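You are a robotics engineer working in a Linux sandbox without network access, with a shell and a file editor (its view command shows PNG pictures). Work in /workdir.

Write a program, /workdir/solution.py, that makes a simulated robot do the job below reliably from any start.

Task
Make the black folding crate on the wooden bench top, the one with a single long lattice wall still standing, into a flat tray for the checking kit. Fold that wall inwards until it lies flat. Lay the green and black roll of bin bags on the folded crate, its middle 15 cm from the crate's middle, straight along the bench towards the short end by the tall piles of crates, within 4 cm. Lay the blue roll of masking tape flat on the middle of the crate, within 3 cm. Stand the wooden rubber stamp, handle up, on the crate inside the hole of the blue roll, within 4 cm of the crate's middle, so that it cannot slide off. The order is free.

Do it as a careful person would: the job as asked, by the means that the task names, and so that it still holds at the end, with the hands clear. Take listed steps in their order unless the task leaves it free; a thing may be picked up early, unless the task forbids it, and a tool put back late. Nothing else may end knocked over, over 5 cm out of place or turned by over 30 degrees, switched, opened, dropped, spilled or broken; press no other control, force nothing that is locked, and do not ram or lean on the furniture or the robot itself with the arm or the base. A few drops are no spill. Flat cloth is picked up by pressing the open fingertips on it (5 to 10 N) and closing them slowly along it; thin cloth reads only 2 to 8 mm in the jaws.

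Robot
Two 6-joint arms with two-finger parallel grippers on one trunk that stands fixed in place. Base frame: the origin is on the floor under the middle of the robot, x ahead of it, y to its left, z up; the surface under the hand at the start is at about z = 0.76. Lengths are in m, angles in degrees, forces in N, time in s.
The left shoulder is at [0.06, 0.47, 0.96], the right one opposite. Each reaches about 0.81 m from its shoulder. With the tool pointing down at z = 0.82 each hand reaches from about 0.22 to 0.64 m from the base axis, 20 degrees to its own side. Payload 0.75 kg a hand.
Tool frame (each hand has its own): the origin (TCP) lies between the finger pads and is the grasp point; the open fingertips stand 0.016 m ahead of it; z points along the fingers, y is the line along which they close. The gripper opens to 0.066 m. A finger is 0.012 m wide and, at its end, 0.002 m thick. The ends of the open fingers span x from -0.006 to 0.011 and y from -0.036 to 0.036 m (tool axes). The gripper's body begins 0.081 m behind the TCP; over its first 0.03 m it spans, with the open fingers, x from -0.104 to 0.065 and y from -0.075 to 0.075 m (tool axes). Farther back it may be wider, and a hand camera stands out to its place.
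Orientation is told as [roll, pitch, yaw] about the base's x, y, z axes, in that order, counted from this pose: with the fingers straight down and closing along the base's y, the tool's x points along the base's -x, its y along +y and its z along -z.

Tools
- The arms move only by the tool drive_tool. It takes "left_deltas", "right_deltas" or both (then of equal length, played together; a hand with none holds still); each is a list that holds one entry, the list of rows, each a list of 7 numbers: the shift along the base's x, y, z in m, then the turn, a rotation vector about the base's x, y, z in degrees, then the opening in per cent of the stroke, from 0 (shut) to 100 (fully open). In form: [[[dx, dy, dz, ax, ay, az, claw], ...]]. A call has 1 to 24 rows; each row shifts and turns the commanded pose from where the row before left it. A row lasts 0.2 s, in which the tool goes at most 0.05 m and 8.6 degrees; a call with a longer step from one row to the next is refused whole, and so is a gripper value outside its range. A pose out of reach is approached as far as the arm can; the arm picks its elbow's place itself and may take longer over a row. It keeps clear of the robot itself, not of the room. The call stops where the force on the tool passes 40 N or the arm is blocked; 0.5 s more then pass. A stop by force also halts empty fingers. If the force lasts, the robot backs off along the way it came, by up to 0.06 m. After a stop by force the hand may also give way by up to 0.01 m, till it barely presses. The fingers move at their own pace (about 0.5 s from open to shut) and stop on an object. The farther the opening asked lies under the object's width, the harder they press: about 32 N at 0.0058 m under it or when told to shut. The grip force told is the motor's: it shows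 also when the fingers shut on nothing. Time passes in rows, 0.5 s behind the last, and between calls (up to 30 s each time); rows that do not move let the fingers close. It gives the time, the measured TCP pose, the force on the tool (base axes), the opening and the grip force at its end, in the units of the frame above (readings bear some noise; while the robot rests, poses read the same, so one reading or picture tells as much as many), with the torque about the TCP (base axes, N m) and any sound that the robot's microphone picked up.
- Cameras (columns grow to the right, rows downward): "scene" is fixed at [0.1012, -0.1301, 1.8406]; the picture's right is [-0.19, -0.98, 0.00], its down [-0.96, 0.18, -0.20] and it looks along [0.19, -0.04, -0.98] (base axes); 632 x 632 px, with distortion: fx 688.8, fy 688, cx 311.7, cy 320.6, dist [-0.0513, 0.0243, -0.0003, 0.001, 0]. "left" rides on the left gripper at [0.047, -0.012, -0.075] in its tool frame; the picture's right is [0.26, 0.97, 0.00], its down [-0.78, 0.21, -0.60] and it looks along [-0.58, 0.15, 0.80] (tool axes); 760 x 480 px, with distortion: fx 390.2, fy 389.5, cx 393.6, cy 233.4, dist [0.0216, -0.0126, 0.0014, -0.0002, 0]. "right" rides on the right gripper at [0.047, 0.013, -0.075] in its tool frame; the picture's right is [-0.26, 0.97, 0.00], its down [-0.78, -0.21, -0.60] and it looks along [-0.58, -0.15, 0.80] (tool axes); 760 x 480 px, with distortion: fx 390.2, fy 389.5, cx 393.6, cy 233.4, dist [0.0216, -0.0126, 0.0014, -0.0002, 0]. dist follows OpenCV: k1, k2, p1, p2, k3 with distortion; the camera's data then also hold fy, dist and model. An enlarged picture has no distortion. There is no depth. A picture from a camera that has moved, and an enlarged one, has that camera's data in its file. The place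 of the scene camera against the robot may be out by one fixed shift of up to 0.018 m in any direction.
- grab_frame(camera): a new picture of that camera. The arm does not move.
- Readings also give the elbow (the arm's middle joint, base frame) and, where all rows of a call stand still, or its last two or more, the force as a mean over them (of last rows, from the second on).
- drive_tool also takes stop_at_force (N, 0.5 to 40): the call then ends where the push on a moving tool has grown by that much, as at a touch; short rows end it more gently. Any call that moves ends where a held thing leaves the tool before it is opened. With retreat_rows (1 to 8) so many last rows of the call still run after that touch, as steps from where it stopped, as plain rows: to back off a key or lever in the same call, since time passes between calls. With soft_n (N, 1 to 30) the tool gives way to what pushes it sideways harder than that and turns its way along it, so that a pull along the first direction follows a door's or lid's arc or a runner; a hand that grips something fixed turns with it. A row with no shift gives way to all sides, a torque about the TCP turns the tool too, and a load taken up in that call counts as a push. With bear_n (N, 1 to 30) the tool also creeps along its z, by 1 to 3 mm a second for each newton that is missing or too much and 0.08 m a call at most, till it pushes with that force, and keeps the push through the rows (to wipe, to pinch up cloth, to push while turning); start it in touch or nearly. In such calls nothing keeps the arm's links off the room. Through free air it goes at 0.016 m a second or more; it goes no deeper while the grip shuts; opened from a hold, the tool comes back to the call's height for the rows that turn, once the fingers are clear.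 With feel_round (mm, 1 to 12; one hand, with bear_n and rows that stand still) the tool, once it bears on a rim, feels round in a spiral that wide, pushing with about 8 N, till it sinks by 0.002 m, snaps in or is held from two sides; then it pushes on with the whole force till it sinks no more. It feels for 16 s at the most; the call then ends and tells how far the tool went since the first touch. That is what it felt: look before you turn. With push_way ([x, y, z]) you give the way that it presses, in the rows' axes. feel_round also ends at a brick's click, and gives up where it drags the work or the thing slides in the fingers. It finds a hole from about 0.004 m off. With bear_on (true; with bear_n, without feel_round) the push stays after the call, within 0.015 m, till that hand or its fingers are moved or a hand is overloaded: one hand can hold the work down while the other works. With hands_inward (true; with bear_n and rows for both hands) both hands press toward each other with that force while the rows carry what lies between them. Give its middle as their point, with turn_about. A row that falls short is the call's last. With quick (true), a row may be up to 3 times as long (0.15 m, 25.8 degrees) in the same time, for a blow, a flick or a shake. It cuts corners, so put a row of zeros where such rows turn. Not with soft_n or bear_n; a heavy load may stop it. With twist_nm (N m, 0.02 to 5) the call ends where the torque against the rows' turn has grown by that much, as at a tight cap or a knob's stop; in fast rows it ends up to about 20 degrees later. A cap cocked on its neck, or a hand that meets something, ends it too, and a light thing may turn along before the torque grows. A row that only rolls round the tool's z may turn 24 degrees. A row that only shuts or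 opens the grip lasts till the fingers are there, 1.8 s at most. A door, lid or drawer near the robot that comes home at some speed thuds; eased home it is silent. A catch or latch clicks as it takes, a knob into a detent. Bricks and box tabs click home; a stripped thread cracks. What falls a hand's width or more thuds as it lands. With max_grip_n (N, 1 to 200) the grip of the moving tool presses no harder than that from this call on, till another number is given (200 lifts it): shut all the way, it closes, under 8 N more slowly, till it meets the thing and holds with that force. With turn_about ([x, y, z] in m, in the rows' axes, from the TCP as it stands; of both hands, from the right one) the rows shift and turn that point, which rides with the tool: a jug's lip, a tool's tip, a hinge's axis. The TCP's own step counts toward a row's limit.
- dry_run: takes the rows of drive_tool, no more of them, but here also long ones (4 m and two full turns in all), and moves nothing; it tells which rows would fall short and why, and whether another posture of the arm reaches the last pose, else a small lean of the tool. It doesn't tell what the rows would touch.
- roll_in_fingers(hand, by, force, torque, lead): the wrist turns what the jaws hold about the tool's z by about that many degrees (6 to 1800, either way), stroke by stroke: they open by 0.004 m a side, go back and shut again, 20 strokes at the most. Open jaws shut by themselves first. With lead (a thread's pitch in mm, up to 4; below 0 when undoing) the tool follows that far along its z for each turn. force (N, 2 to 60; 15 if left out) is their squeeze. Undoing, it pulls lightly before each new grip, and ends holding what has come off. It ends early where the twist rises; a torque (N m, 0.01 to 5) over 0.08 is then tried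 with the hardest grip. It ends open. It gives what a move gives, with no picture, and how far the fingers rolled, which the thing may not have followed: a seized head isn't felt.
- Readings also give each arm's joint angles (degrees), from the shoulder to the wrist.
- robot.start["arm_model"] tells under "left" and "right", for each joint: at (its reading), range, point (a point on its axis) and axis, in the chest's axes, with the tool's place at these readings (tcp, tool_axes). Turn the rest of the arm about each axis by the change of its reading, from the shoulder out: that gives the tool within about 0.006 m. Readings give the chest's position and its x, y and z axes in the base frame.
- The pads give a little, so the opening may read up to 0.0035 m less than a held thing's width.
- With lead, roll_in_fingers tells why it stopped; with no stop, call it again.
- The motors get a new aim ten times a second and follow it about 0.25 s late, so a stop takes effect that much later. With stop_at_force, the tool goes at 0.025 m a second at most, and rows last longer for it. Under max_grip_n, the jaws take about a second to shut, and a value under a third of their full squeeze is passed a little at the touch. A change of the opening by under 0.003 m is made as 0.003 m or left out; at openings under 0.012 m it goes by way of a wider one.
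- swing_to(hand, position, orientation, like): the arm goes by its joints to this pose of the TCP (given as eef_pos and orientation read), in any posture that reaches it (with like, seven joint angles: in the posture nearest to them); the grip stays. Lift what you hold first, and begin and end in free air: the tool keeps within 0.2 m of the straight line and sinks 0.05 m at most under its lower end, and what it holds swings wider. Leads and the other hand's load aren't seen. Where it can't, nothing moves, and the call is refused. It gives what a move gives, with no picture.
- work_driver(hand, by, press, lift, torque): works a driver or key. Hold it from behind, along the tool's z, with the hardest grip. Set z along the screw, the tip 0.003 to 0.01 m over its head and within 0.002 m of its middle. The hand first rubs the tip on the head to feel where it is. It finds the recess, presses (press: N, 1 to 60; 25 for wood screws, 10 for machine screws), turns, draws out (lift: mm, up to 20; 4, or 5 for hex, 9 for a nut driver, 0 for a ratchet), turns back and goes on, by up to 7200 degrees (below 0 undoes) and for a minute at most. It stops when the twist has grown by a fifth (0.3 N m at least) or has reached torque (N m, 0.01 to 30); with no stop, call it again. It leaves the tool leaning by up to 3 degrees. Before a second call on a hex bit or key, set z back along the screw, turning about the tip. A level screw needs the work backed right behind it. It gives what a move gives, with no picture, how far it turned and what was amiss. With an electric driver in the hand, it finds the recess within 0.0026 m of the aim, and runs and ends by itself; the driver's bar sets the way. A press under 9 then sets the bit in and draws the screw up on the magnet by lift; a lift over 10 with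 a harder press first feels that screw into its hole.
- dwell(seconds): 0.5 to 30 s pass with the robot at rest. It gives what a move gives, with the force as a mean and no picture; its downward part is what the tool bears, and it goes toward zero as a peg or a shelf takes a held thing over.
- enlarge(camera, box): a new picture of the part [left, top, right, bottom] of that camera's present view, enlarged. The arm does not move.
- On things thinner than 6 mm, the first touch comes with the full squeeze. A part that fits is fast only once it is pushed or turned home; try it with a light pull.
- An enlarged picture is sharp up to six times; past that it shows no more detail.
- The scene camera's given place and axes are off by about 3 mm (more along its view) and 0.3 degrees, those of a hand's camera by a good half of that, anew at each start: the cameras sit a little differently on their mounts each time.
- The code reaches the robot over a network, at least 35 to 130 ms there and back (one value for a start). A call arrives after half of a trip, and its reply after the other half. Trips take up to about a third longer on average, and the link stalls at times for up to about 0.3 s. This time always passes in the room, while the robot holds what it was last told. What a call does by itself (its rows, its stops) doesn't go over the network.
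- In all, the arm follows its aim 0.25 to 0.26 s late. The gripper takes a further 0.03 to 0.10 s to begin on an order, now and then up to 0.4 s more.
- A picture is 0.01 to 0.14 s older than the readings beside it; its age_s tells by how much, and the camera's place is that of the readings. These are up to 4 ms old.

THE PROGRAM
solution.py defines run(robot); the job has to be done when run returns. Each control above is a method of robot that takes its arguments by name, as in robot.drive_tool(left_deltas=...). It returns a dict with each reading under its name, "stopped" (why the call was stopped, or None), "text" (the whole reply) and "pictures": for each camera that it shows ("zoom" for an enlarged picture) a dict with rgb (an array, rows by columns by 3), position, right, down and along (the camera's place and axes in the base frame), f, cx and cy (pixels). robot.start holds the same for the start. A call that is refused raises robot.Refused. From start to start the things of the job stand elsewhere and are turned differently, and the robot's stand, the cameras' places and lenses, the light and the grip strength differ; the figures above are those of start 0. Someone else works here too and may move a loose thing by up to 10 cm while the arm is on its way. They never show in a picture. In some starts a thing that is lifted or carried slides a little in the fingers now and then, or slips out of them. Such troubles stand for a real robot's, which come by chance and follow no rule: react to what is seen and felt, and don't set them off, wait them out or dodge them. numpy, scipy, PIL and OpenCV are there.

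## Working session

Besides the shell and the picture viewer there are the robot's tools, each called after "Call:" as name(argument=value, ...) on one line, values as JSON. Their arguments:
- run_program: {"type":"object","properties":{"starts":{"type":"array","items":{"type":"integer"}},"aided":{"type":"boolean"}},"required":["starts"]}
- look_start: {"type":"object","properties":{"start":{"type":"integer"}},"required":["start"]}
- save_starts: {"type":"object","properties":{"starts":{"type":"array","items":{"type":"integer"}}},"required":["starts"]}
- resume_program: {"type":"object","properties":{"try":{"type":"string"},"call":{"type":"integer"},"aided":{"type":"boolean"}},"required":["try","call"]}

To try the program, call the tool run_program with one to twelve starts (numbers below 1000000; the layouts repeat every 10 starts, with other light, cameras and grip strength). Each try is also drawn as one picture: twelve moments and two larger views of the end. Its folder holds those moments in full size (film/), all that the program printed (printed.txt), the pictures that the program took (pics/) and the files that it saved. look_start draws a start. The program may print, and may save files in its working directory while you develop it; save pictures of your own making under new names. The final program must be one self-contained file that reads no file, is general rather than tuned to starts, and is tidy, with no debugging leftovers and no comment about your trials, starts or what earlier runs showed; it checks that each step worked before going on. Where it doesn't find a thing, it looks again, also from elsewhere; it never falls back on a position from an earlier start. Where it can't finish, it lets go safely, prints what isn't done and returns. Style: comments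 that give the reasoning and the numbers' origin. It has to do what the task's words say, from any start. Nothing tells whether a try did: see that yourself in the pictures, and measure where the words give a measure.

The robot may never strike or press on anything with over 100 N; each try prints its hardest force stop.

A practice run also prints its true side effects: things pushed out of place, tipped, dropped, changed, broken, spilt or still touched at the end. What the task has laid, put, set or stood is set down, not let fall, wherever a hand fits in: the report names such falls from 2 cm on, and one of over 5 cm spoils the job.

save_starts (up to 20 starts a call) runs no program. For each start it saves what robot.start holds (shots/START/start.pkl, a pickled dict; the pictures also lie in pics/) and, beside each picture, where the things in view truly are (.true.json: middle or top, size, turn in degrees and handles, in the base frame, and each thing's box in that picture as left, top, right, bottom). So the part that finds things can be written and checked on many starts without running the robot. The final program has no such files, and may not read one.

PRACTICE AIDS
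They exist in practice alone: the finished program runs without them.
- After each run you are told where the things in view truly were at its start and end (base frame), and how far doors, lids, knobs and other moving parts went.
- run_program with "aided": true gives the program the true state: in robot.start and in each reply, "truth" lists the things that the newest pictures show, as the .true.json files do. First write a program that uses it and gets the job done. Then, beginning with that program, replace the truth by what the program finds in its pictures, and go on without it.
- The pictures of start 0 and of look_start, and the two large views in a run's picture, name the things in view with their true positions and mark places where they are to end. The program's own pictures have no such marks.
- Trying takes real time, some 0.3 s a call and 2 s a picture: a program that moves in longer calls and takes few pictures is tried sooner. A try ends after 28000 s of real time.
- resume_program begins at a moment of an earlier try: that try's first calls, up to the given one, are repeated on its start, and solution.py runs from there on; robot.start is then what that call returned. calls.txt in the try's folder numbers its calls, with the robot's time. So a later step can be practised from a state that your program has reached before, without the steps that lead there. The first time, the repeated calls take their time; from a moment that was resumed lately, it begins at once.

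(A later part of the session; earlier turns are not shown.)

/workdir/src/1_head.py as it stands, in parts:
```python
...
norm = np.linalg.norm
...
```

Call:
run_program(starts=[110,111,112,113,114,115,116,117,118,119])

```text
start 110: the program ran to its end; ended at 247 s after 162 calls; force stops 0; side effects: none; picture: runs/033_start110/film.png
truly, at the start (base frame, m): side flap middle [0.247, -0.145, 0.858], turned to 90.0 degrees (shut 0.0, open 90.0); roll of bin bags middle [0.552, -0.326, 0.829], turned 0.0 degrees; folding crate middle [0.432, -0.145, 0.782], turned -90.0 degrees; masking tape middle [0.537, 0.005, 0.814], turned -90.0 degrees; rubber stamp middle [0.552, -0.145, 0.841], turned -90.0 degrees; release bar middle [0.432, -0.003, 0.779], slid to -0.0 (shut 0.0, open 0.007); end flap middle [0.432, 0.058, 0.777], turned to -0.0 degrees (shut 0.0, open 90.0); release bar middle [0.432, -0.287, 0.779], slid to -0.0 (shut 0.0, open 0.007); side flap middle [0.537, -0.145, 0.794], turned to -0.0 degrees (shut 0.0, open 90.0); end flap middle [0.432, -0.348, 0.777], turned to -0.0 degrees (shut 0.0, open 90.0); red tape scrap middle [0.562, 0.222, 0.765], its own corners [[0.589, 0.25, 0.774], [0.526, 0.204, 0.76], [0.535, 0.191, 0.76], [0.596, 0.243, 0.761]], 97% lying open
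truly, at the end (base frame, m): side flap middle [0.331, -0.145, 0.794], turned to -0.0 degrees (shut 0.0, open 90.0); roll of bin bags middle [0.449, -0.289, 0.829], turned 0.0 degrees; folding crate middle [0.436, -0.144, 0.782], turned -90.0 degrees; masking tape middle [0.447, -0.136, 0.814], turned -110.0 degrees; rubber stamp middle [0.444, -0.138, 0.807], turned -86.0 degrees; marker pen middle [0.4, 0.55, 0.769], turned 0.0 degrees; end flap middle [0.436, -0.348, 0.777], turned to -0.0 degrees (shut 0.0, open 90.0); scrap tub middle [0.35, 0.865, 0.825], turned -88.0 degrees; release bar middle [0.436, -0.286, 0.779], slid to -0.0 (shut 0.0, open 0.007)
truly, parts that move: side flap turns from 0 (shut) to 90 (open) degrees: 90 at the start, 90 to 90 on the way, 90 at the end; release bar slides from 0 (shut) to 7 (open) mm: -0 at the start, -0 to -0 on the way, -0 at the end; end flap turns from 0 (shut) to 90 (open) degrees: -0 at the start, -0 to -0 on the way, -0 at the end; side flap turns from 0 (shut) to 90 (open) degrees: -0 at the start, -0 to -0 on the way, -0 at the end; end flap turns from 0 (shut) to 90 (open) degrees: -0 at the start, -0 to -0 on the way, -0 at the end; side flap turns from 0 (shut) to 90 (open) degrees: 90 at the start, -0 to 90 on the way, -0 at the end; end flap turns from 0 (shut) to 90 (open) degrees: -0 at the start, -0 to -0 on the way, -0 at the end; labelled clamshell lid turns from 0 (shut) to 180 (open) degrees: 180.6 at the start, 180.6 to 180.6 on the way, 180.6 at the end
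The wall lies flat and the kit is in place.

start 111: the program ran to its end; ended at 242 s after 158 calls; force stops 0; side effects: none; picture: runs/033_start111/film.png
truly, at the start (base frame, m): side flap middle [0.239, -0.164, 0.858], turned to 90.0 degrees (shut 0.0, open 90.0); roll of bin bags middle [0.544, -0.345, 0.829], turned 0.0 degrees; folding crate middle [0.424, -0.164, 0.782], turned -90.0 degrees; masking tape middle [0.529, -0.014, 0.814], turned -90.0 degrees; rubber stamp middle [0.544, -0.164, 0.841], turned -90.0 degrees; release bar middle [0.424, -0.022, 0.779], slid to -0.0 (shut 0.0, open 0.007); end flap middle [0.424, 0.039, 0.777], turned to -0.0 degrees (shut 0.0, open 90.0); side flap middle [0.529, -0.164, 0.794], turned to -0.0 degrees (shut 0.0, open 90.0); release bar middle [0.424, -0.306, 0.779], slid to -0.0 (shut 0.0, open 0.007); end flap middle [0.424, -0.367, 0.777], turned to -0.0 degrees (shut 0.0, open 90.0); red tape scrap middle [0.562, 0.172, 0.765], its own corners [[0.589, 0.2, 0.774], [0.526, 0.154, 0.76], [0.535, 0.141, 0.76], [0.596, 0.193, 0.761]], 97% lying open
truly, at the end (base frame, m): side flap middle [0.32, -0.164, 0.794], turned to -0.0 degrees (shut 0.0, open 90.0); roll of bin bags middle [0.432, -0.312, 0.829], turned 0.0 degrees; folding crate middle [0.425, -0.164, 0.782], turned -90.0 degrees; masking tape middle [0.422, -0.168, 0.814], turned -109.0 degrees; rubber stamp middle [0.424, -0.166, 0.807], turned -87.0 degrees; marker pen middle [0.4, 0.5, 0.769], turned 0.0 degrees; end flap middle [0.425, -0.367, 0.777], turned to -0.0 degrees (shut 0.0, open 90.0); release bar middle [0.425, -0.306, 0.779], slid to -0.0 (shut 0.0, open 0.007)
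truly, parts that move: side flap turns from 0 (shut) to 90 (open) degrees: 90 at the start, 90 to 90 on the way, 90 at the end; release bar slides from 0 (shut) to 7 (open) mm: -0 at the start, -0 to -0 on the way, -0 at the end; end flap turns from 0 (shut) to 90 (open) degrees: -0 at the start, -0 to -0 on the way, -0 at the end; side flap turns from 0 (shut) to 90 (open) degrees: -0 at the start, -0 to -0 on the way, -0 at the end; end flap turns from 0 (shut) to 90 (open) degrees: -0 at the start, -0 to -0 on the way, -0 at the end; side flap turns from 0 (shut) to 90 (open) degrees: 90 at the start, -0 to 90 on the way, -0 at the end; end flap turns from 0 (shut) to 90 (open) degrees: -0 at the start, -0 to -0 on the way, -0 at the end; labelled clamshell lid turns from 0 (shut) to 180 (open) degrees: 180.6 at the start, 180.6 to 180.6 on the way, 180.6 at the end
The wall lies flat and the kit is in place.

start 112: the program ran to its end; ended at 235 s after 154 calls; force stops 0; side effects: none; picture: runs/033_start112/film.png
truly, at the start (base frame, m): side flap middle [0.208, -0.181, 0.858], turned to 90.0 degrees (shut 0.0, open 90.0); roll of bin bags middle [0.513, -0.361, 0.829], turned 0.0 degrees; folding crate middle [0.393, -0.18, 0.782], turned -90.0 degrees; masking tape middle [0.497, -0.03, 0.814], turned -90.0 degrees; rubber stamp middle [0.513, -0.18, 0.841], turned -90.0 degrees; release bar middle [0.392, -0.038, 0.779], slid to -0.0 (shut 0.0, open 0.007); end flap middle [0.392, 0.023, 0.777], turned to -0.0 degrees (shut 0.0, open 90.0); side flap middle [0.498, -0.18, 0.794], turned to -0.0 degrees (shut 0.0, open 90.0); end flap middle [0.393, -0.384, 0.777], turned to -0.0 degrees (shut 0.0, open 90.0); release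 bar middle [0.393, -0.322, 0.779], slid to -0.0 (shut 0.0, open 0.007); red tape scrap middle [0.512, 0.172, 0.765], its own corners [[0.539, 0.2, 0.774], [0.476, 0.154, 0.76], [0.485, 0.141, 0.76], [0.546, 0.193, 0.761]], 97% lying open; clamshell lid middle [0.73, 0.06, 1.026], turned to 180.0 degrees (shut 0.0, open 180.0); clamshell lid middle [0.73, 0.06, 1.031], turned to 180.0 degrees (shut 0.0, open 180.0); clamshell lid middle [0.73, 0.06, 1.02], turned to 180.0 degrees (shut 0.0, open 180.0); clamshell lid middle [0.73, 0.06, 1.037], turned to 180.0 degrees (shut 0.0, open 180.0); clamshell lid middle [0.73, 0.06, 1.043], turned to 180.0 degrees (shut 0.0, open 180.0)
truly, at the end (base frame, m): side flap middle [0.289, -0.181, 0.794], turned to -0.0 degrees (shut 0.0, open 90.0); roll of bin bags middle [0.399, -0.331, 0.829], turned 0.0 degrees; folding crate middle [0.394, -0.18, 0.782], turned -90.0 degrees; masking tape middle [0.389, -0.184, 0.814], turned -108.0 degrees; rubber stamp middle [0.392, -0.18, 0.807], turned -87.0 degrees; end flap middle [0.395, -0.384, 0.777], turned to -0.0 degrees (shut 0.0, open 90.0)
truly, parts that move: side flap turns from 0 (shut) to 90 (open) degrees: 90 at the start, 90 to 90 on the way, 90 at the end; release bar slides from 0 (shut) to 7 (open) mm: -0 at the start, -0 to -0 on the way, -0 at the end; end flap turns from 0 (shut) to 90 (open) degrees: -0 at the start, -0 to -0 on the way, -0 at the end; side flap turns from 0 (shut) to 90 (open) degrees: -0 at the start, -0 to -0 on the way, -0 at the end; end flap turns from 0 (shut) to 90 (open) degrees: -0 at the start, -0 to -0 on the way, -0 at the end; clamshell lid turns from 0 (shut) to 180 (open) degrees: 180 at the start, 180 to 180 on the way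, 180 at the end; clamshell lid turns from 0 (shut) to 180 (open) degrees: 180 at the start, 180 to 180 on the way, 180 at the end; clamshell lid turns from 0 (shut) to 180 (open) degrees: 180 at the start, 180 to 180 on the way, 180 at the end
The wall lies flat and the kit is in place.

start 113: the program ran to its end; ended at 232 s after 148 calls; force stops 0; side effects: none; picture: runs/033_start113/film.png
truly, at the start (base frame, m): side flap middle [0.255, -0.152, 0.858], turned to 90.0 degrees (shut 0.0, open 90.0); roll of bin bags middle [0.56, -0.333, 0.829], turned 0.0 degrees; folding crate middle [0.44, -0.152, 0.782], turned -90.0 degrees; masking tape middle [0.545, -0.002, 0.814], turned -90.0 degrees; rubber stamp middle [0.56, -0.152, 0.841], turned -90.0 degrees; release bar middle [0.44, -0.01, 0.779], slid to -0.0 (shut 0.0, open 0.007); end flap middle [0.44, 0.051, 0.777], turned to -0.0 degrees (shut 0.0, open 90.0); release bar middle [0.44, -0.294, 0.779], slid to -0.0 (shut 0.0, open 0.007); end flap middle [0.44, -0.356, 0.777], turned to -0.0 degrees (shut 0.0, open 90.0); side flap middle [0.545, -0.152, 0.794], turned to -0.0 degrees (shut 0.0, open 90.0); red tape scrap middle [0.562, 0.171, 0.764], its own corners [[0.59, 0.199, 0.775], [0.526, 0.154, 0.76], [0.535, 0.141, 0.76], [0.596, 0.193, 0.762]], 95% lying open
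truly, at the end (base frame, m): side flap middle [0.335, -0.152, 0.794], turned to -0.0 degrees (shut 0.0, open 90.0); roll of bin bags middle [0.446, -0.303, 0.829], turned 0.0 degrees; folding crate middle [0.44, -0.152, 0.782], turned -90.0 degrees; masking tape middle [0.438, -0.152, 0.814], turned -81.0 degrees; rubber stamp middle [0.44, -0.15, 0.807], turned -87.0 degrees; marker pen middle [0.4, 0.5, 0.769], turned 0.0 degrees; end flap middle [0.44, -0.355, 0.777], turned to -0.0 degrees (shut 0.0, open 90.0)
truly, parts that move: side flap turns from 0 (shut) to 90 (open) degrees: 90 at the start, -0 to 90 on the way, -0 at the end; release bar slides from 0 (shut) to 7 (open) mm: -0 at the start, -0 to -0 on the way, -0 at the end; end flap turns from 0 (shut) to 90 (open) degrees: -0 at the start, -0 to -0 on the way, -0 at the end; end flap turns from 0 (shut) to 90 (open) degrees: -0 at the start, -0 to -0 on the way, -0 at the end; side flap turns from 0 (shut) to 90 (open) degrees: -0 at the start, -0 to -0 on the way, -0 at the end; side flap turns from 0 (shut) to 90 (open) degrees: 90 at the start, -0 to 90 on the way, -0 at the end; end flap turns from 0 (shut) to 90 (open) degrees: -0 at the start, -0 to -0 on the way, -0 at the end; labelled clamshell lid turns from 0 (shut) to 180 (open) degrees: 180.6 at the start, 180.6 to 180.6 on the way, 180.6 at the end
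The wall lies flat and the kit is in place.

start 114: the program ran to its end; ended at 274 s after 164 calls; force stops 0; side effects: none; picture: runs/033_start114/film.png
truly, at the start (base frame, m): side flap middle [0.255, -0.139, 0.858], turned to 90.0 degrees (shut 0.0, open 90.0); roll of bin bags middle [0.56, -0.32, 0.829], turned 0.0 degrees; folding crate middle [0.44, -0.139, 0.782], turned -90.0 degrees; masking tape middle [0.545, 0.011, 0.815], turned -90.0 degrees; rubber stamp middle [0.56, -0.139, 0.841], turned -90.0 degrees; release bar middle [0.44, 0.003, 0.78], slid to -0.0 (shut 0.0, open 0.007); end flap middle [0.44, 0.064, 0.777], turned to -0.0 degrees (shut 0.0, open 90.0); release bar middle [0.44, -0.281, 0.78], slid to -0.0 (shut 0.0, open 0.007); end flap middle [0.44, -0.343, 0.777], turned to -0.0 degrees (shut 0.0, open 90.0); side flap middle [0.545, -0.139, 0.794], turned to -0.0 degrees (shut 0.0, open 90.0); red tape scrap middle [0.561, 0.171, 0.766], its own corners [[0.587, 0.199, 0.781], [0.526, 0.154, 0.76], [0.535, 0.141, 0.76], [0.594, 0.194, 0.767]], 90% lying open; clamshell lid middle [0.78, 0.061, 1.026], turned to 180.0 degrees (shut 0.0, open 180.0); clamshell lid middle [0.78, 0.061, 1.031], turned to 180.0 degrees (shut 0.0, open 180.0); clamshell lid middle [0.78, 0.061, 1.02], turned to 180.0 degrees (shut 0.0, open 180.0); clamshell lid middle [0.78, 0.061, 1.037], turned to 180.0 degrees (shut 0.0, open 180.0); clamshell lid middle [0.78, 0.061, 1.043], turned to 180.0 degrees (shut 0.0, open 180.0)
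truly, at the end (base frame, m): side flap middle [0.337, -0.14, 0.794], turned to -0.0 degrees (shut 0.0, open 90.0); roll of bin bags middle [0.453, -0.284, 0.829], turned 0.0 degrees; folding crate middle [0.442, -0.14, 0.782], turned -90.0 degrees; masking tape middle [0.445, -0.143, 0.815], turned -91.0 degrees; rubber stamp middle [0.448, -0.141, 0.807], turned -87.0 degrees; marker pen middle [0.4, 0.5, 0.769], turned 0.0 degrees; scrap tub middle [0.35, 0.815, 0.825], turned -88.0 degrees; end flap middle [0.442, -0.343, 0.777], turned to -0.0 degrees (shut 0.0, open 90.0)
truly, parts that move: side flap turns from 0 (shut) to 90 (open) degrees: 90 at the start, 90 to 90 on the way, 90 at the end; release bar slides from 0 (shut) to 7 (open) mm: -0 at the start, -0 to -0 on the way, -0 at the end; end flap turns from 0 (shut) to 90 (open) degrees: -0 at the start, -0 to -0 on the way, -0 at the end; end flap turns from 0 (shut) to 90 (open) degrees: -0 at the start, -0 to -0 on the way, -0 at the end; side flap turns from 0 (shut) to 90 (open) degrees: -0 at the start, -0 to -0 on the way, -0 at the end; clamshell lid turns from 0 (shut) to 180 (open) degrees: 180 at the start, 180 to 180 on the way, 180 at the end; clamshell lid turns from 0 (shut) to 180 (open) degrees: 180 at the start, 180 to 180 on the way, 180 at the end; clamshell lid turns from 0 (shut) to 180 (open) degrees: 180 at the start, 180 to 180 on the way, 180 at the end
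The masking tape is not where it was.
The wall lies flat and the kit is in place.

start 115: the program ran to its end; ended at 238 s after 161 calls; force stops 0; side effects: none; picture: runs/033_start115/film.png
truly, at the start (base frame, m): side flap middle [0.2, -0.1, 0.858], turned to 90.0 degrees (shut 0.0, open 90.0); roll of bin bags middle [0.505, -0.281, 0.829], turned 0.0 degrees; folding crate middle [0.385, -0.1, 0.782], turned -90.0 degrees; masking tape middle [0.49, 0.05, 0.814], turned -90.0 degrees; rubber stamp middle [0.505, -0.1, 0.841], turned -90.0 degrees; release bar middle [0.385, 0.042, 0.779], slid to -0.0 (shut 0.0, open 0.007); end flap middle [0.385, 0.103, 0.777], turned to -0.0 degrees (shut 0.0, open 90.0); release bar middle [0.385, -0.242, 0.779], slid to -0.0 (shut 0.0, open 0.007); end flap middle [0.385, -0.304, 0.777], turned to -0.0 degrees (shut 0.0, open 90.0); side flap middle [0.49, -0.1, 0.794], turned to -0.0 degrees (shut 0.0, open 90.0); red tape scrap middle [0.512, 0.221, 0.764], its own corners [[0.54, 0.249, 0.775], [0.476, 0.204, 0.76], [0.485, 0.191, 0.76], [0.546, 0.242, 0.762]], 96% lying open; clamshell lid middle [0.73, 0.11, 1.026], turned to 180.0 degrees (shut 0.0, open 180.0); clamshell lid middle [0.73, 0.11, 1.031], turned to 180.0 degrees (shut 0.0, open 180.0); clamshell lid middle [0.73, 0.11, 1.02], turned to 180.0 degrees (shut 0.0, open 180.0); clamshell lid middle [0.73, 0.11, 1.037], turned to 180.0 degrees (shut 0.0, open 180.0); clamshell lid middle [0.73, 0.11, 1.043], turned to 180.0 degrees (shut 0.0, open 180.0)
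truly, at the end (base frame, m): side flap middle [0.281, -0.1, 0.794], turned to -0.0 degrees (shut 0.0, open 90.0); roll of bin bags middle [0.396, -0.249, 0.829], turned 0.0 degrees; folding crate middle [0.386, -0.1, 0.782], turned -90.0 degrees; masking tape middle [0.387, -0.103, 0.814], turned -94.0 degrees; rubber stamp middle [0.391, -0.101, 0.807], turned -87.0 degrees; end flap middle [0.386, -0.304, 0.777], turned to -0.0 degrees (shut 0.0, open 90.0)
truly, parts that move: side flap turns from 0 (shut) to 90 (open) degrees: 90 at the start, 90 to 90 on the way, 90 at the end; release bar slides from 0 (shut) to 7 (open) mm: -0 at the start, -0 to -0 on the way, -0 at the end; end flap turns from 0 (shut) to 90 (open) degrees: -0 at the start, -0 to -0 on the way, -0 at the end; end flap turns from 0 (shut) to 90 (open) degrees: -0 at the start, -0 to -0 on the way, -0 at the end; side flap turns from 0 (shut) to 90 (open) degrees: -0 at the start, -0 to -0 on the way, -0 at the end; clamshell lid turns from 0 (shut) to 180 (open) degrees: 180 at the start, 180 to 180 on the way, 180 at the end; clamshell lid turns from 0 (shut) to 180 (open) degrees: 180 at the start, 180 to 180 on the way, 180 at the end; clamshell lid turns from 0 (shut) to 180 (open) degrees: 180 at the start, 180 to 180 on the way, 180 at the end
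The wall lies flat and the kit is in place.

start 116: the program ran to its end; ended at 265 s after 169 calls; force stops 0; side effects: none; picture: runs/033_start116/film.png
truly, at the start (base frame, m): side flap middle [0.21, -0.167, 0.858], turned to 90.0 degrees (shut 0.0, open 90.0); roll of bin bags middle [0.516, -0.346, 0.829], turned 0.0 degrees; folding crate middle [0.395, -0.166, 0.782], turned -90.0 degrees; masking tape middle [0.499, -0.015, 0.814], turned -90.0 degrees; rubber stamp middle [0.515, -0.165, 0.841], turned -90.0 degrees; end flap middle [0.397, -0.369, 0.777], turned to -0.0 degrees (shut 0.0, open 90.0); marker pen middle [0.35, 0.55, 0.769], turned 0.0 degrees; release bar middle [0.396, -0.308, 0.779], slid to -0.0 (shut 0.0, open 0.007); spent backing paper middle [0.525, 0.379, 0.772], its own corners [[0.491, 0.487, 0.76], [0.461, 0.36, 0.801], [0.538, 0.348, 0.805], [0.569, 0.49, 0.761]], 52% lying open; vegetable label middle [0.607, 0.49, 0.761], turned -89.0 degrees; backing paper middle [0.607, 0.502, 0.76], turned to 0.0 degrees (shut 0.0, open 150.0); backing paper middle [0.609, 0.405, 0.76], turned to -0.0 degrees (shut 0.0, open 150.0); vegetable label middle [0.609, 0.393, 0.761], turned -89.0 degrees; vegetable label middle [0.605, 0.587, 0.761], turned -89.0 degrees; backing paper middle [0.605, 0.599, 0.76], turned to 0.0 degrees (shut 0.0, open 150.0); backing paper middle [0.61, 0.334, 0.76], turned to -0.0 degrees (shut 0.0, open 150.0)
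truly, at the end (base frame, m): side flap middle [0.288, -0.167, 0.794], turned to -0.0 degrees (shut 0.0, open 90.0); roll of bin bags middle [0.403, -0.316, 0.829], turned 0.0 degrees; folding crate middle [0.393, -0.166, 0.782], turned -90.0 degrees; masking tape middle [0.393, -0.167, 0.814], turned -105.0 degrees; rubber stamp middle [0.391, -0.166, 0.807], turned -88.0 degrees; marker pen middle [0.35, 0.55, 0.769], turned 0.0 degrees; end flap middle [0.394, -0.37, 0.777], turned to -0.0 degrees (shut 0.0, open 90.0); scrap tub middle [0.3, 0.865, 0.825], turned -88.0 degrees; spent backing paper middle [0.525, 0.379, 0.772], its own corners [[0.491, 0.487, 0.76], [0.461, 0.36, 0.801], [0.538, 0.348, 0.805], [0.569, 0.49, 0.761]], 52% lying open
truly, parts that move: side flap turns from 0 (shut) to 90 (open) degrees: 90 at the start, -0 to 90 on the way, -0 at the end; end flap turns from 0 (shut) to 90 (open) degrees: -0 at the start, -0 to -0 on the way, -0 at the end; release bar slides from 0 (shut) to 7 (open) mm: -0 at the start, -0 to -0 on the way, -0 at the end; backing paper turns from 0 (shut) to 150 (open) degrees: 0 at the start, 0 to 0 on the way, 0 at the end; backing paper turns from 0 (shut) to 150 (open) degrees: -0 at the start, -0 to -0 on the way, -0 at the end; backing paper turns from 0 (shut) to 150 (open) degrees: 0 at the start, 0 to 0 on the way, 0 at the end; backing paper turns from 0 (shut) to 150 (open) degrees: -0 at the start, -0 to -0 on the way, -0 at the end; side flap turns from 0 (shut) to 90 (open) degrees: 90 at the start, 90 to 90 on the way, 90 at the end
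The right hand stopped in row 6 (right hand): the held thing left the tool; the commanded pose is now the measured one.
The wall lies flat and the kit is in place.

start 117: the program ran to its end; ended at 250 s after 156 calls; force stops 0; side effects: none; picture: runs/033_start117/film.png
truly, at the start (base frame, m): side flap middle [0.241, -0.127, 0.858], turned to 90.0 degrees (shut 0.0, open 90.0); roll of bin bags middle [0.546, -0.308, 0.829], turned 0.0 degrees; folding crate middle [0.426, -0.127, 0.782], turned -90.0 degrees; masking tape middle [0.531, 0.023, 0.814], turned -90.0 degrees; rubber stamp middle [0.546, -0.127, 0.841], turned -90.0 degrees; release bar middle [0.426, 0.015, 0.779], slid to -0.0 (shut 0.0, open 0.007); release bar middle [0.426, -0.269, 0.779], slid to -0.0 (shut 0.0, open 0.007); end flap middle [0.426, -0.33, 0.777], turned to -0.0 degrees (shut 0.0, open 90.0); end flap middle [0.426, 0.076, 0.777], turned to -0.0 degrees (shut 0.0, open 90.0); side flap middle [0.531, -0.127, 0.794], turned to -0.0 degrees (shut 0.0, open 90.0); red tape scrap middle [0.562, 0.222, 0.765], its own corners [[0.589, 0.25, 0.774], [0.526, 0.204, 0.76], [0.535, 0.191, 0.76], [0.596, 0.243, 0.761]], 97% lying open; labelled clamshell lid middle [0.772, -0.22, 0.923], turned to 180.6 degrees (shut 0.0, open 180.0); labelled clamshell lid middle [0.772, -0.22, 0.917], turned to 180.6 degrees (shut 0.0, open 180.0); vegetable label middle [0.769, -0.208, 0.915], turned 93.0 degrees; labelled clamshell lid middle [0.772, -0.22, 0.911], turned to 180.6 degrees (shut 0.0, open 180.0); labelled clamshell lid middle [0.772, -0.22, 0.905], turned to 180.6 degrees (shut 0.0, open 180.0)
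truly, at the end (base frame, m): side flap middle [0.32, -0.128, 0.794], turned to -0.0 degrees (shut 0.0, open 90.0); roll of bin bags middle [0.434, -0.275, 0.829], turned 0.0 degrees; folding crate middle [0.425, -0.128, 0.782], turned -90.0 degrees; masking tape middle [0.425, -0.127, 0.814], turned -109.0 degrees; rubber stamp middle [0.426, -0.127, 0.807], turned -86.0 degrees; marker pen middle [0.4, 0.55, 0.769], turned 0.0 degrees; end flap middle [0.424, -0.331, 0.777], turned to -0.0 degrees (shut 0.0, open 90.0); release bar middle [0.424, -0.27, 0.779], slid to -0.0 (shut 0.0, open 0.007)
truly, parts that move: side flap turns from 0 (shut) to 90 (open) degrees: 90 at the start, 90 to 90 on the way, 90 at the end; release bar slides from 0 (shut) to 7 (open) mm: -0 at the start, -0 to -0 on the way, -0 at the end; end flap turns from 0 (shut) to 90 (open) degrees: -0 at the start, -0 to -0 on the way, -0 at the end; end flap turns from 0 (shut) to 90 (open) degrees: -0 at the start, -0 to -0 on the way, -0 at the end; side flap turns from 0 (shut) to 90 (open) degrees: -0 at the start, -0 to -0 on the way, -0 at the end; labelled clamshell lid turns from 0 (shut) to 180 (open) degrees: 180.6 at the start, 180.6 to 180.6 on the way, 180.6 at the end; labelled clamshell lid turns from 0 (shut) to 180 (open) degrees: 180.6 at the start, 180.6 to 180.6 on the way, 180.6 at the end; labelled clamshell lid turns from 0 (shut) to 180 (open) degrees: 180.6 at the start, 180.6 to 180.6 on the way, 180.6 at the end
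The wall lies flat and the kit is in place.

start 118: the program ran to its end; ended at 228 s after 155 calls; force stops 0; side effects: none; picture: runs/033_start118/film.png
truly, at the start (base frame, m): side flap middle [0.244, -0.148, 0.858], turned to 90.0 degrees (shut 0.0, open 90.0); roll of bin bags middle [0.549, -0.329, 0.829], turned 0.0 degrees; folding crate middle [0.429, -0.148, 0.782], turned -90.0 degrees; masking tape middle [0.534, 0.002, 0.814], turned -90.0 degrees; rubber stamp middle [0.549, -0.148, 0.841], turned -90.0 degrees; release bar middle [0.429, -0.006, 0.779], slid to -0.0 (shut 0.0, open 0.007); end flap middle [0.429, 0.055, 0.777], turned to -0.0 degrees (shut 0.0, open 90.0); side flap middle [0.534, -0.148, 0.794], turned to -0.0 degrees (shut 0.0, open 90.0); release bar middle [0.429, -0.29, 0.779], slid to -0.0 (shut 0.0, open 0.007); end flap middle [0.429, -0.351, 0.777], turned to -0.0 degrees (shut 0.0, open 90.0); red tape scrap middle [0.562, 0.222, 0.765], its own corners [[0.589, 0.25, 0.774], [0.526, 0.204, 0.76], [0.535, 0.191, 0.76], [0.596, 0.243, 0.761]], 97% lying open
truly, at the end (base frame, m): side flap middle [0.321, -0.151, 0.794], turned to -0.0 degrees (shut 0.0, open 90.0); roll of bin bags middle [0.432, -0.298, 0.829], turned 0.0 degrees; folding crate middle [0.426, -0.151, 0.782], turned -90.0 degrees; masking tape middle [0.418, -0.153, 0.814], turned -86.0 degrees; rubber stamp middle [0.419, -0.15, 0.807], turned -88.0 degrees; end flap middle [0.426, -0.354, 0.777], turned to -0.0 degrees (shut 0.0, open 90.0); release bar middle [0.426, -0.293, 0.779], slid to -0.0 (shut 0.0, open 0.007)
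truly, parts that move: side flap turns from 0 (shut) to 90 (open) degrees: 90 at the start, 90 to 90 on the way, 90 at the end; release bar slides from 0 (shut) to 7 (open) mm: -0 at the start, -0 to -0 on the way, -0 at the end; end flap turns from 0 (shut) to 90 (open) degrees: -0 at the start, -0 to -0 on the way, -0 at the end; side flap turns from 0 (shut) to 90 (open) degrees: -0 at the start, -0 to -0 on the way, -0 at the end; end flap turns from 0 (shut) to 90 (open) degrees: -0 at the start, -0 to -0 on the way, -0 at the end; side flap turns from 0 (shut) to 90 (open) degrees: 90 at the start, -0 to 90 on the way, -0 at the end; end flap turns from 0 (shut) to 90 (open) degrees: -0 at the start, -0 to -0 on the way, -0 at the end; labelled clamshell lid turns from 0 (shut) to 180 (open) degrees: 180.6 at the start, 180.6 to 180.6 on the way, 180.6 at the end
The wall lies flat and the kit is in place.

start 119: the program ran to its end; ended at 244 s after 158 calls; force stops 0; side effects: none; picture: runs/033_start119/film.png
truly, at the start (base frame, m): side flap middle [0.254, -0.153, 0.858], turned to 90.0 degrees (shut 0.0, open 90.0); roll of bin bags middle [0.559, -0.334, 0.829], turned 0.0 degrees; folding crate middle [0.439, -0.153, 0.782], turned -90.0 degrees; masking tape middle [0.544, -0.003, 0.814], turned -90.0 degrees; rubber stamp middle [0.559, -0.153, 0.841], turned -90.0 degrees; release bar middle [0.439, -0.011, 0.779], slid to -0.0 (shut 0.0, open 0.007); end flap middle [0.439, 0.05, 0.777], turned to -0.0 degrees (shut 0.0, open 90.0); end flap middle [0.439, -0.357, 0.777], turned to -0.0 degrees (shut 0.0, open 90.0); release bar middle [0.439, -0.295, 0.779], slid to -0.0 (shut 0.0, open 0.007); side flap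 middle [0.544, -0.153, 0.794], turned to -0.0 degrees (shut 0.0, open 90.0); red tape scrap middle [0.562, 0.171, 0.764], its own corners [[0.59, 0.199, 0.775], [0.526, 0.154, 0.76], [0.535, 0.141, 0.76], [0.596, 0.193, 0.762]], 95% lying open
truly, at the end (base frame, m): side flap middle [0.335, -0.153, 0.794], turned to -0.0 degrees (shut 0.0, open 90.0); roll of bin bags middle [0.449, -0.301, 0.829], turned 0.0 degrees; folding crate middle [0.44, -0.153, 0.782], turned -90.0 degrees; masking tape middle [0.439, -0.155, 0.814], turned -87.0 degrees; rubber stamp middle [0.441, -0.151, 0.807], turned -86.0 degrees; marker pen middle [0.4, 0.5, 0.769], turned 0.0 degrees; end flap middle [0.44, -0.356, 0.777], turned to -0.0 degrees (shut 0.0, open 90.0); release bar middle [0.44, -0.295, 0.779], slid to -0.0 (shut 0.0, open 0.007)
truly, parts that move: side flap turns from 0 (shut) to 90 (open) degrees: 90 at the start, 90 to 90 on the way, 90 at the end; release bar slides from 0 (shut) to 7 (open) mm: -0 at the start, -0 to -0 on the way, -0 at the end; end flap turns from 0 (shut) to 90 (open) degrees: -0 at the start, -0 to -0 on the way, -0 at the end; end flap turns from 0 (shut) to 90 (open) degrees: -0 at the start, -0 to -0 on the way, -0 at the end; side flap turns from 0 (shut) to 90 (open) degrees: -0 at the start, -0 to -0 on the way, -0 at the end; side flap turns from 0 (shut) to 90 (open) degrees: 90 at the start, -0 to 90 on the way, -0 at the end; end flap turns from 0 (shut) to 90 (open) degrees: -0 at the start, -0 to -0 on the way, -0 at the end; labelled clamshell lid turns from 0 (shut) to 180 (open) degrees: 180.6 at the start, 180.6 to 180.6 on the way, 180.6 at the end
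The wall lies flat and the kit is in place.
```

```bash
cd /workdir; python3 - <<'EOF'
import numpy as np
# start: crate, bags, tape, stamp at the end (from the run's report)
R={110:((.436,-.144),(.449,-.289),(.447,-.136),(.444,-.138)),
111:((.425,-.164),(.432,-.312),(.422,-.168),(.424,-.166)),
112:((.394,-.18),(.399,-.331),(.389,-.184),(.392,-.18)),
113:((.44,-.152),(.446,-.303),(.438,-.152),(.44,-.15)),
114:((.442,-.14),(.453,-.284),(.445,-.143),(.448,-.141)),
115:((.386,-.1),(.396,-.249),(.387,-.103),(.391,-.101)),
116:((.393,-.166),(.403,-.316),(.393,-.167),(.391,-.166)),
117:((.425,-.128),(.434,-.275),(.425,-.127),(.426,-.127)),
118:((.426,-.151),(.432,-.298),(.418,-.153),(.419,-.15)),
119:((.44,-.153),(.449,-.301),(.439,-.155),(.441,-.151))}
for k,v in R.items():
    c,b,t,s=map(np.array,v); n=lambda x:round(1000*np.linalg.norm(x))
    print(k,'bags',n(b-c-(0,-.15)),'tape',n(t-c),'stamp',n(s-c),'stamp-tape',n(s-t))
EOF
ls runs/033_start116
```

```text
110 bags 14 tape 14 stamp 10 stamp-tape 4
111 bags 7 tape 5 stamp 2 stamp-tape 3
112 bags 5 tape 6 stamp 2 stamp-tape 5
113 bags 6 tape 2 stamp 2 stamp-tape 3
114 bags 13 tape 4 stamp 6 stamp-tape 4
115 bags 10 tape 3 stamp 5 stamp-tape 4
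116 bags 10 tape 1 stamp 2 stamp-tape 2
117 bags 9 tape 1 stamp 1 stamp-tape 1
118 bags 7 tape 8 stamp 7 stamp-tape 3
119 bags 9 tape 2 stamp 2 stamp-tape 4
calls.txt
film
film.png
pics
printed.txt
solution.py
```

View /workdir/runs/033_start116/film.png

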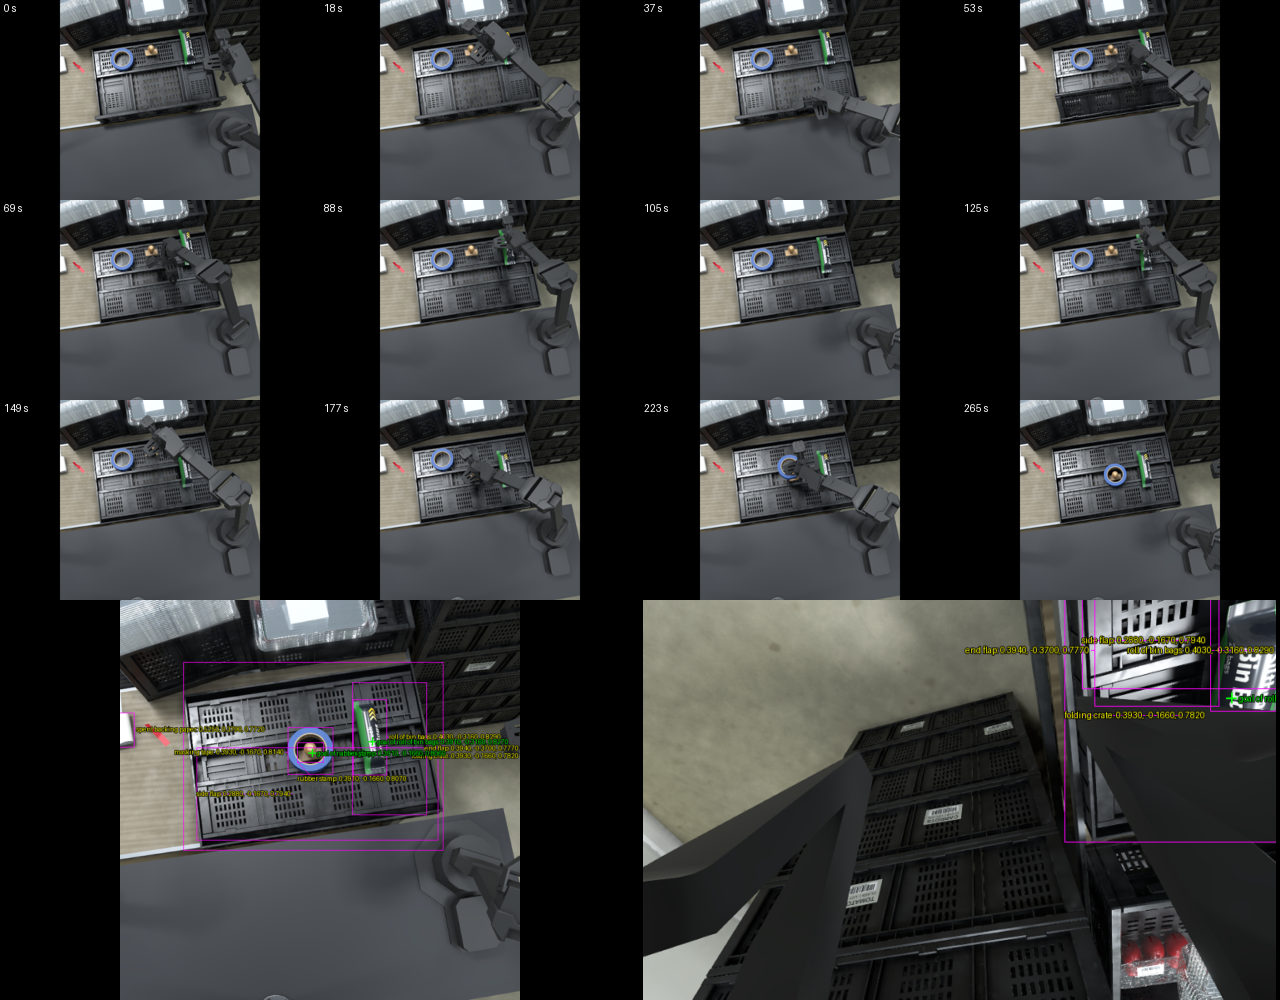

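View /workdir/runs/033_start114/film.png

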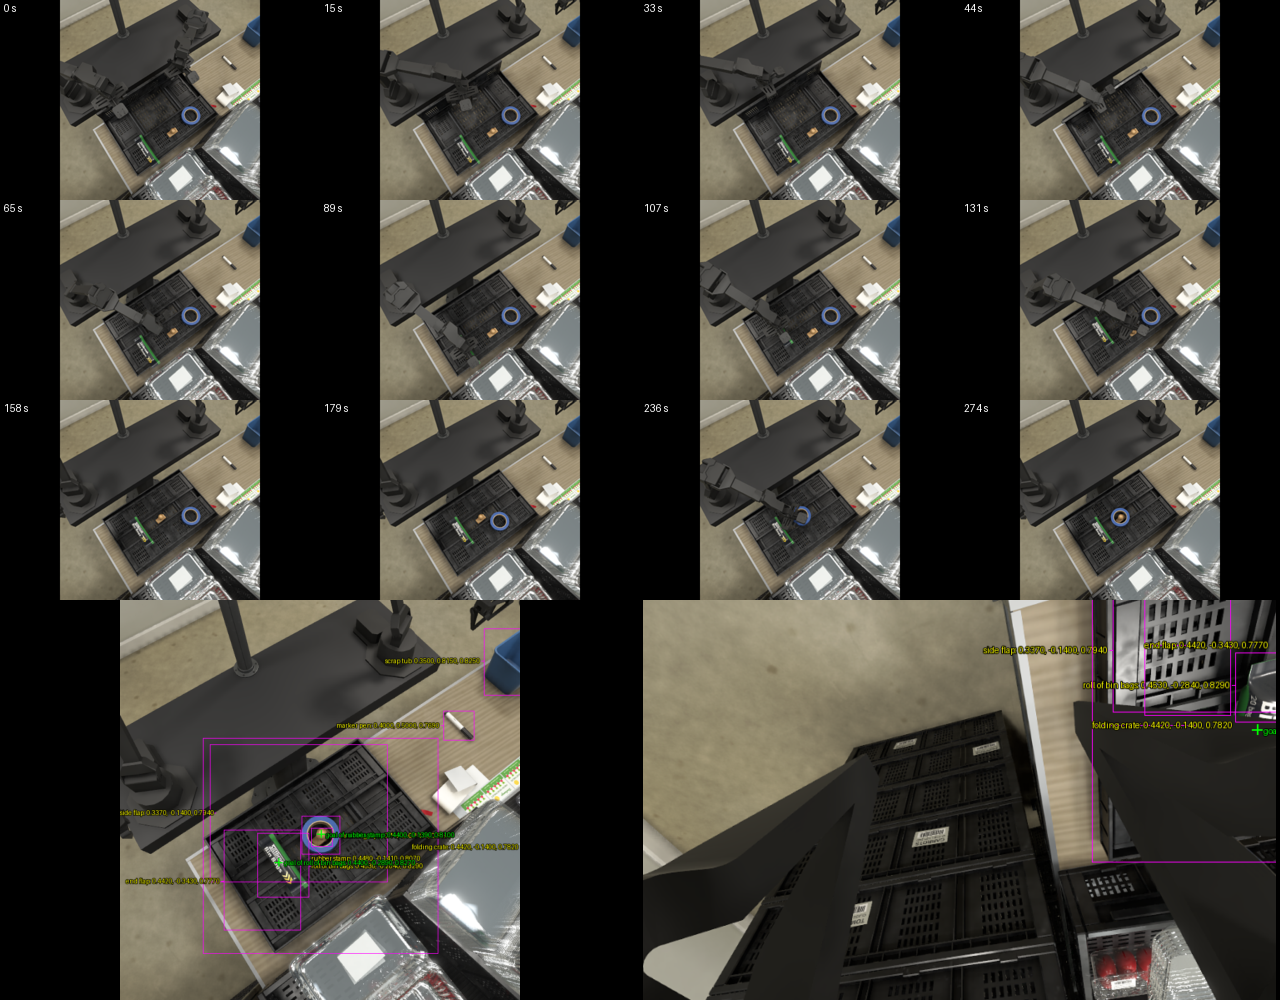

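```bash
cd /workdir && ls runs/033_start114/film runs/033_start114/pics | tail -32; python3 - <<'EOF'
import glob
from PIL import Image
ims=[]
for s in range(110,120):
    f=sorted(glob.glob(f'runs/033_start{s}/pics/*right.png'))[-1]
    ims.append(Image.open(f).convert('RGB').resize((380,240)))
W=Image.new('RGB',(380*4,240*3))
for i,im in enumerate(ims): W.paste(im,(380*(i%4),240*(i//4)))
W.save('/tmp/ends.png')
Image.open('runs/033_start114/film.png').crop((230,810,480,890)).resize((1500,480),Image.LANCZOS).save('/tmp/goal.png')
EOF
```

```text
133_right.json
133_right.png
138_zoom.json
138_zoom.png
141_right.json
141_right.png
145_right.json
145_right.png
148_right.json
148_right.png
150_right.json
150_right.png
152_right.json
152_right.png
154_right.json
154_right.png
159_right.json
159_right.png
162_right.json
162_right.png
165_right.json
165_right.png
167_right.json
167_right.png
171_right.json
171_right.png
172_zoom.json
172_zoom.png
187_zoom.json
187_zoom.png
190_right.json
190_right.png
```

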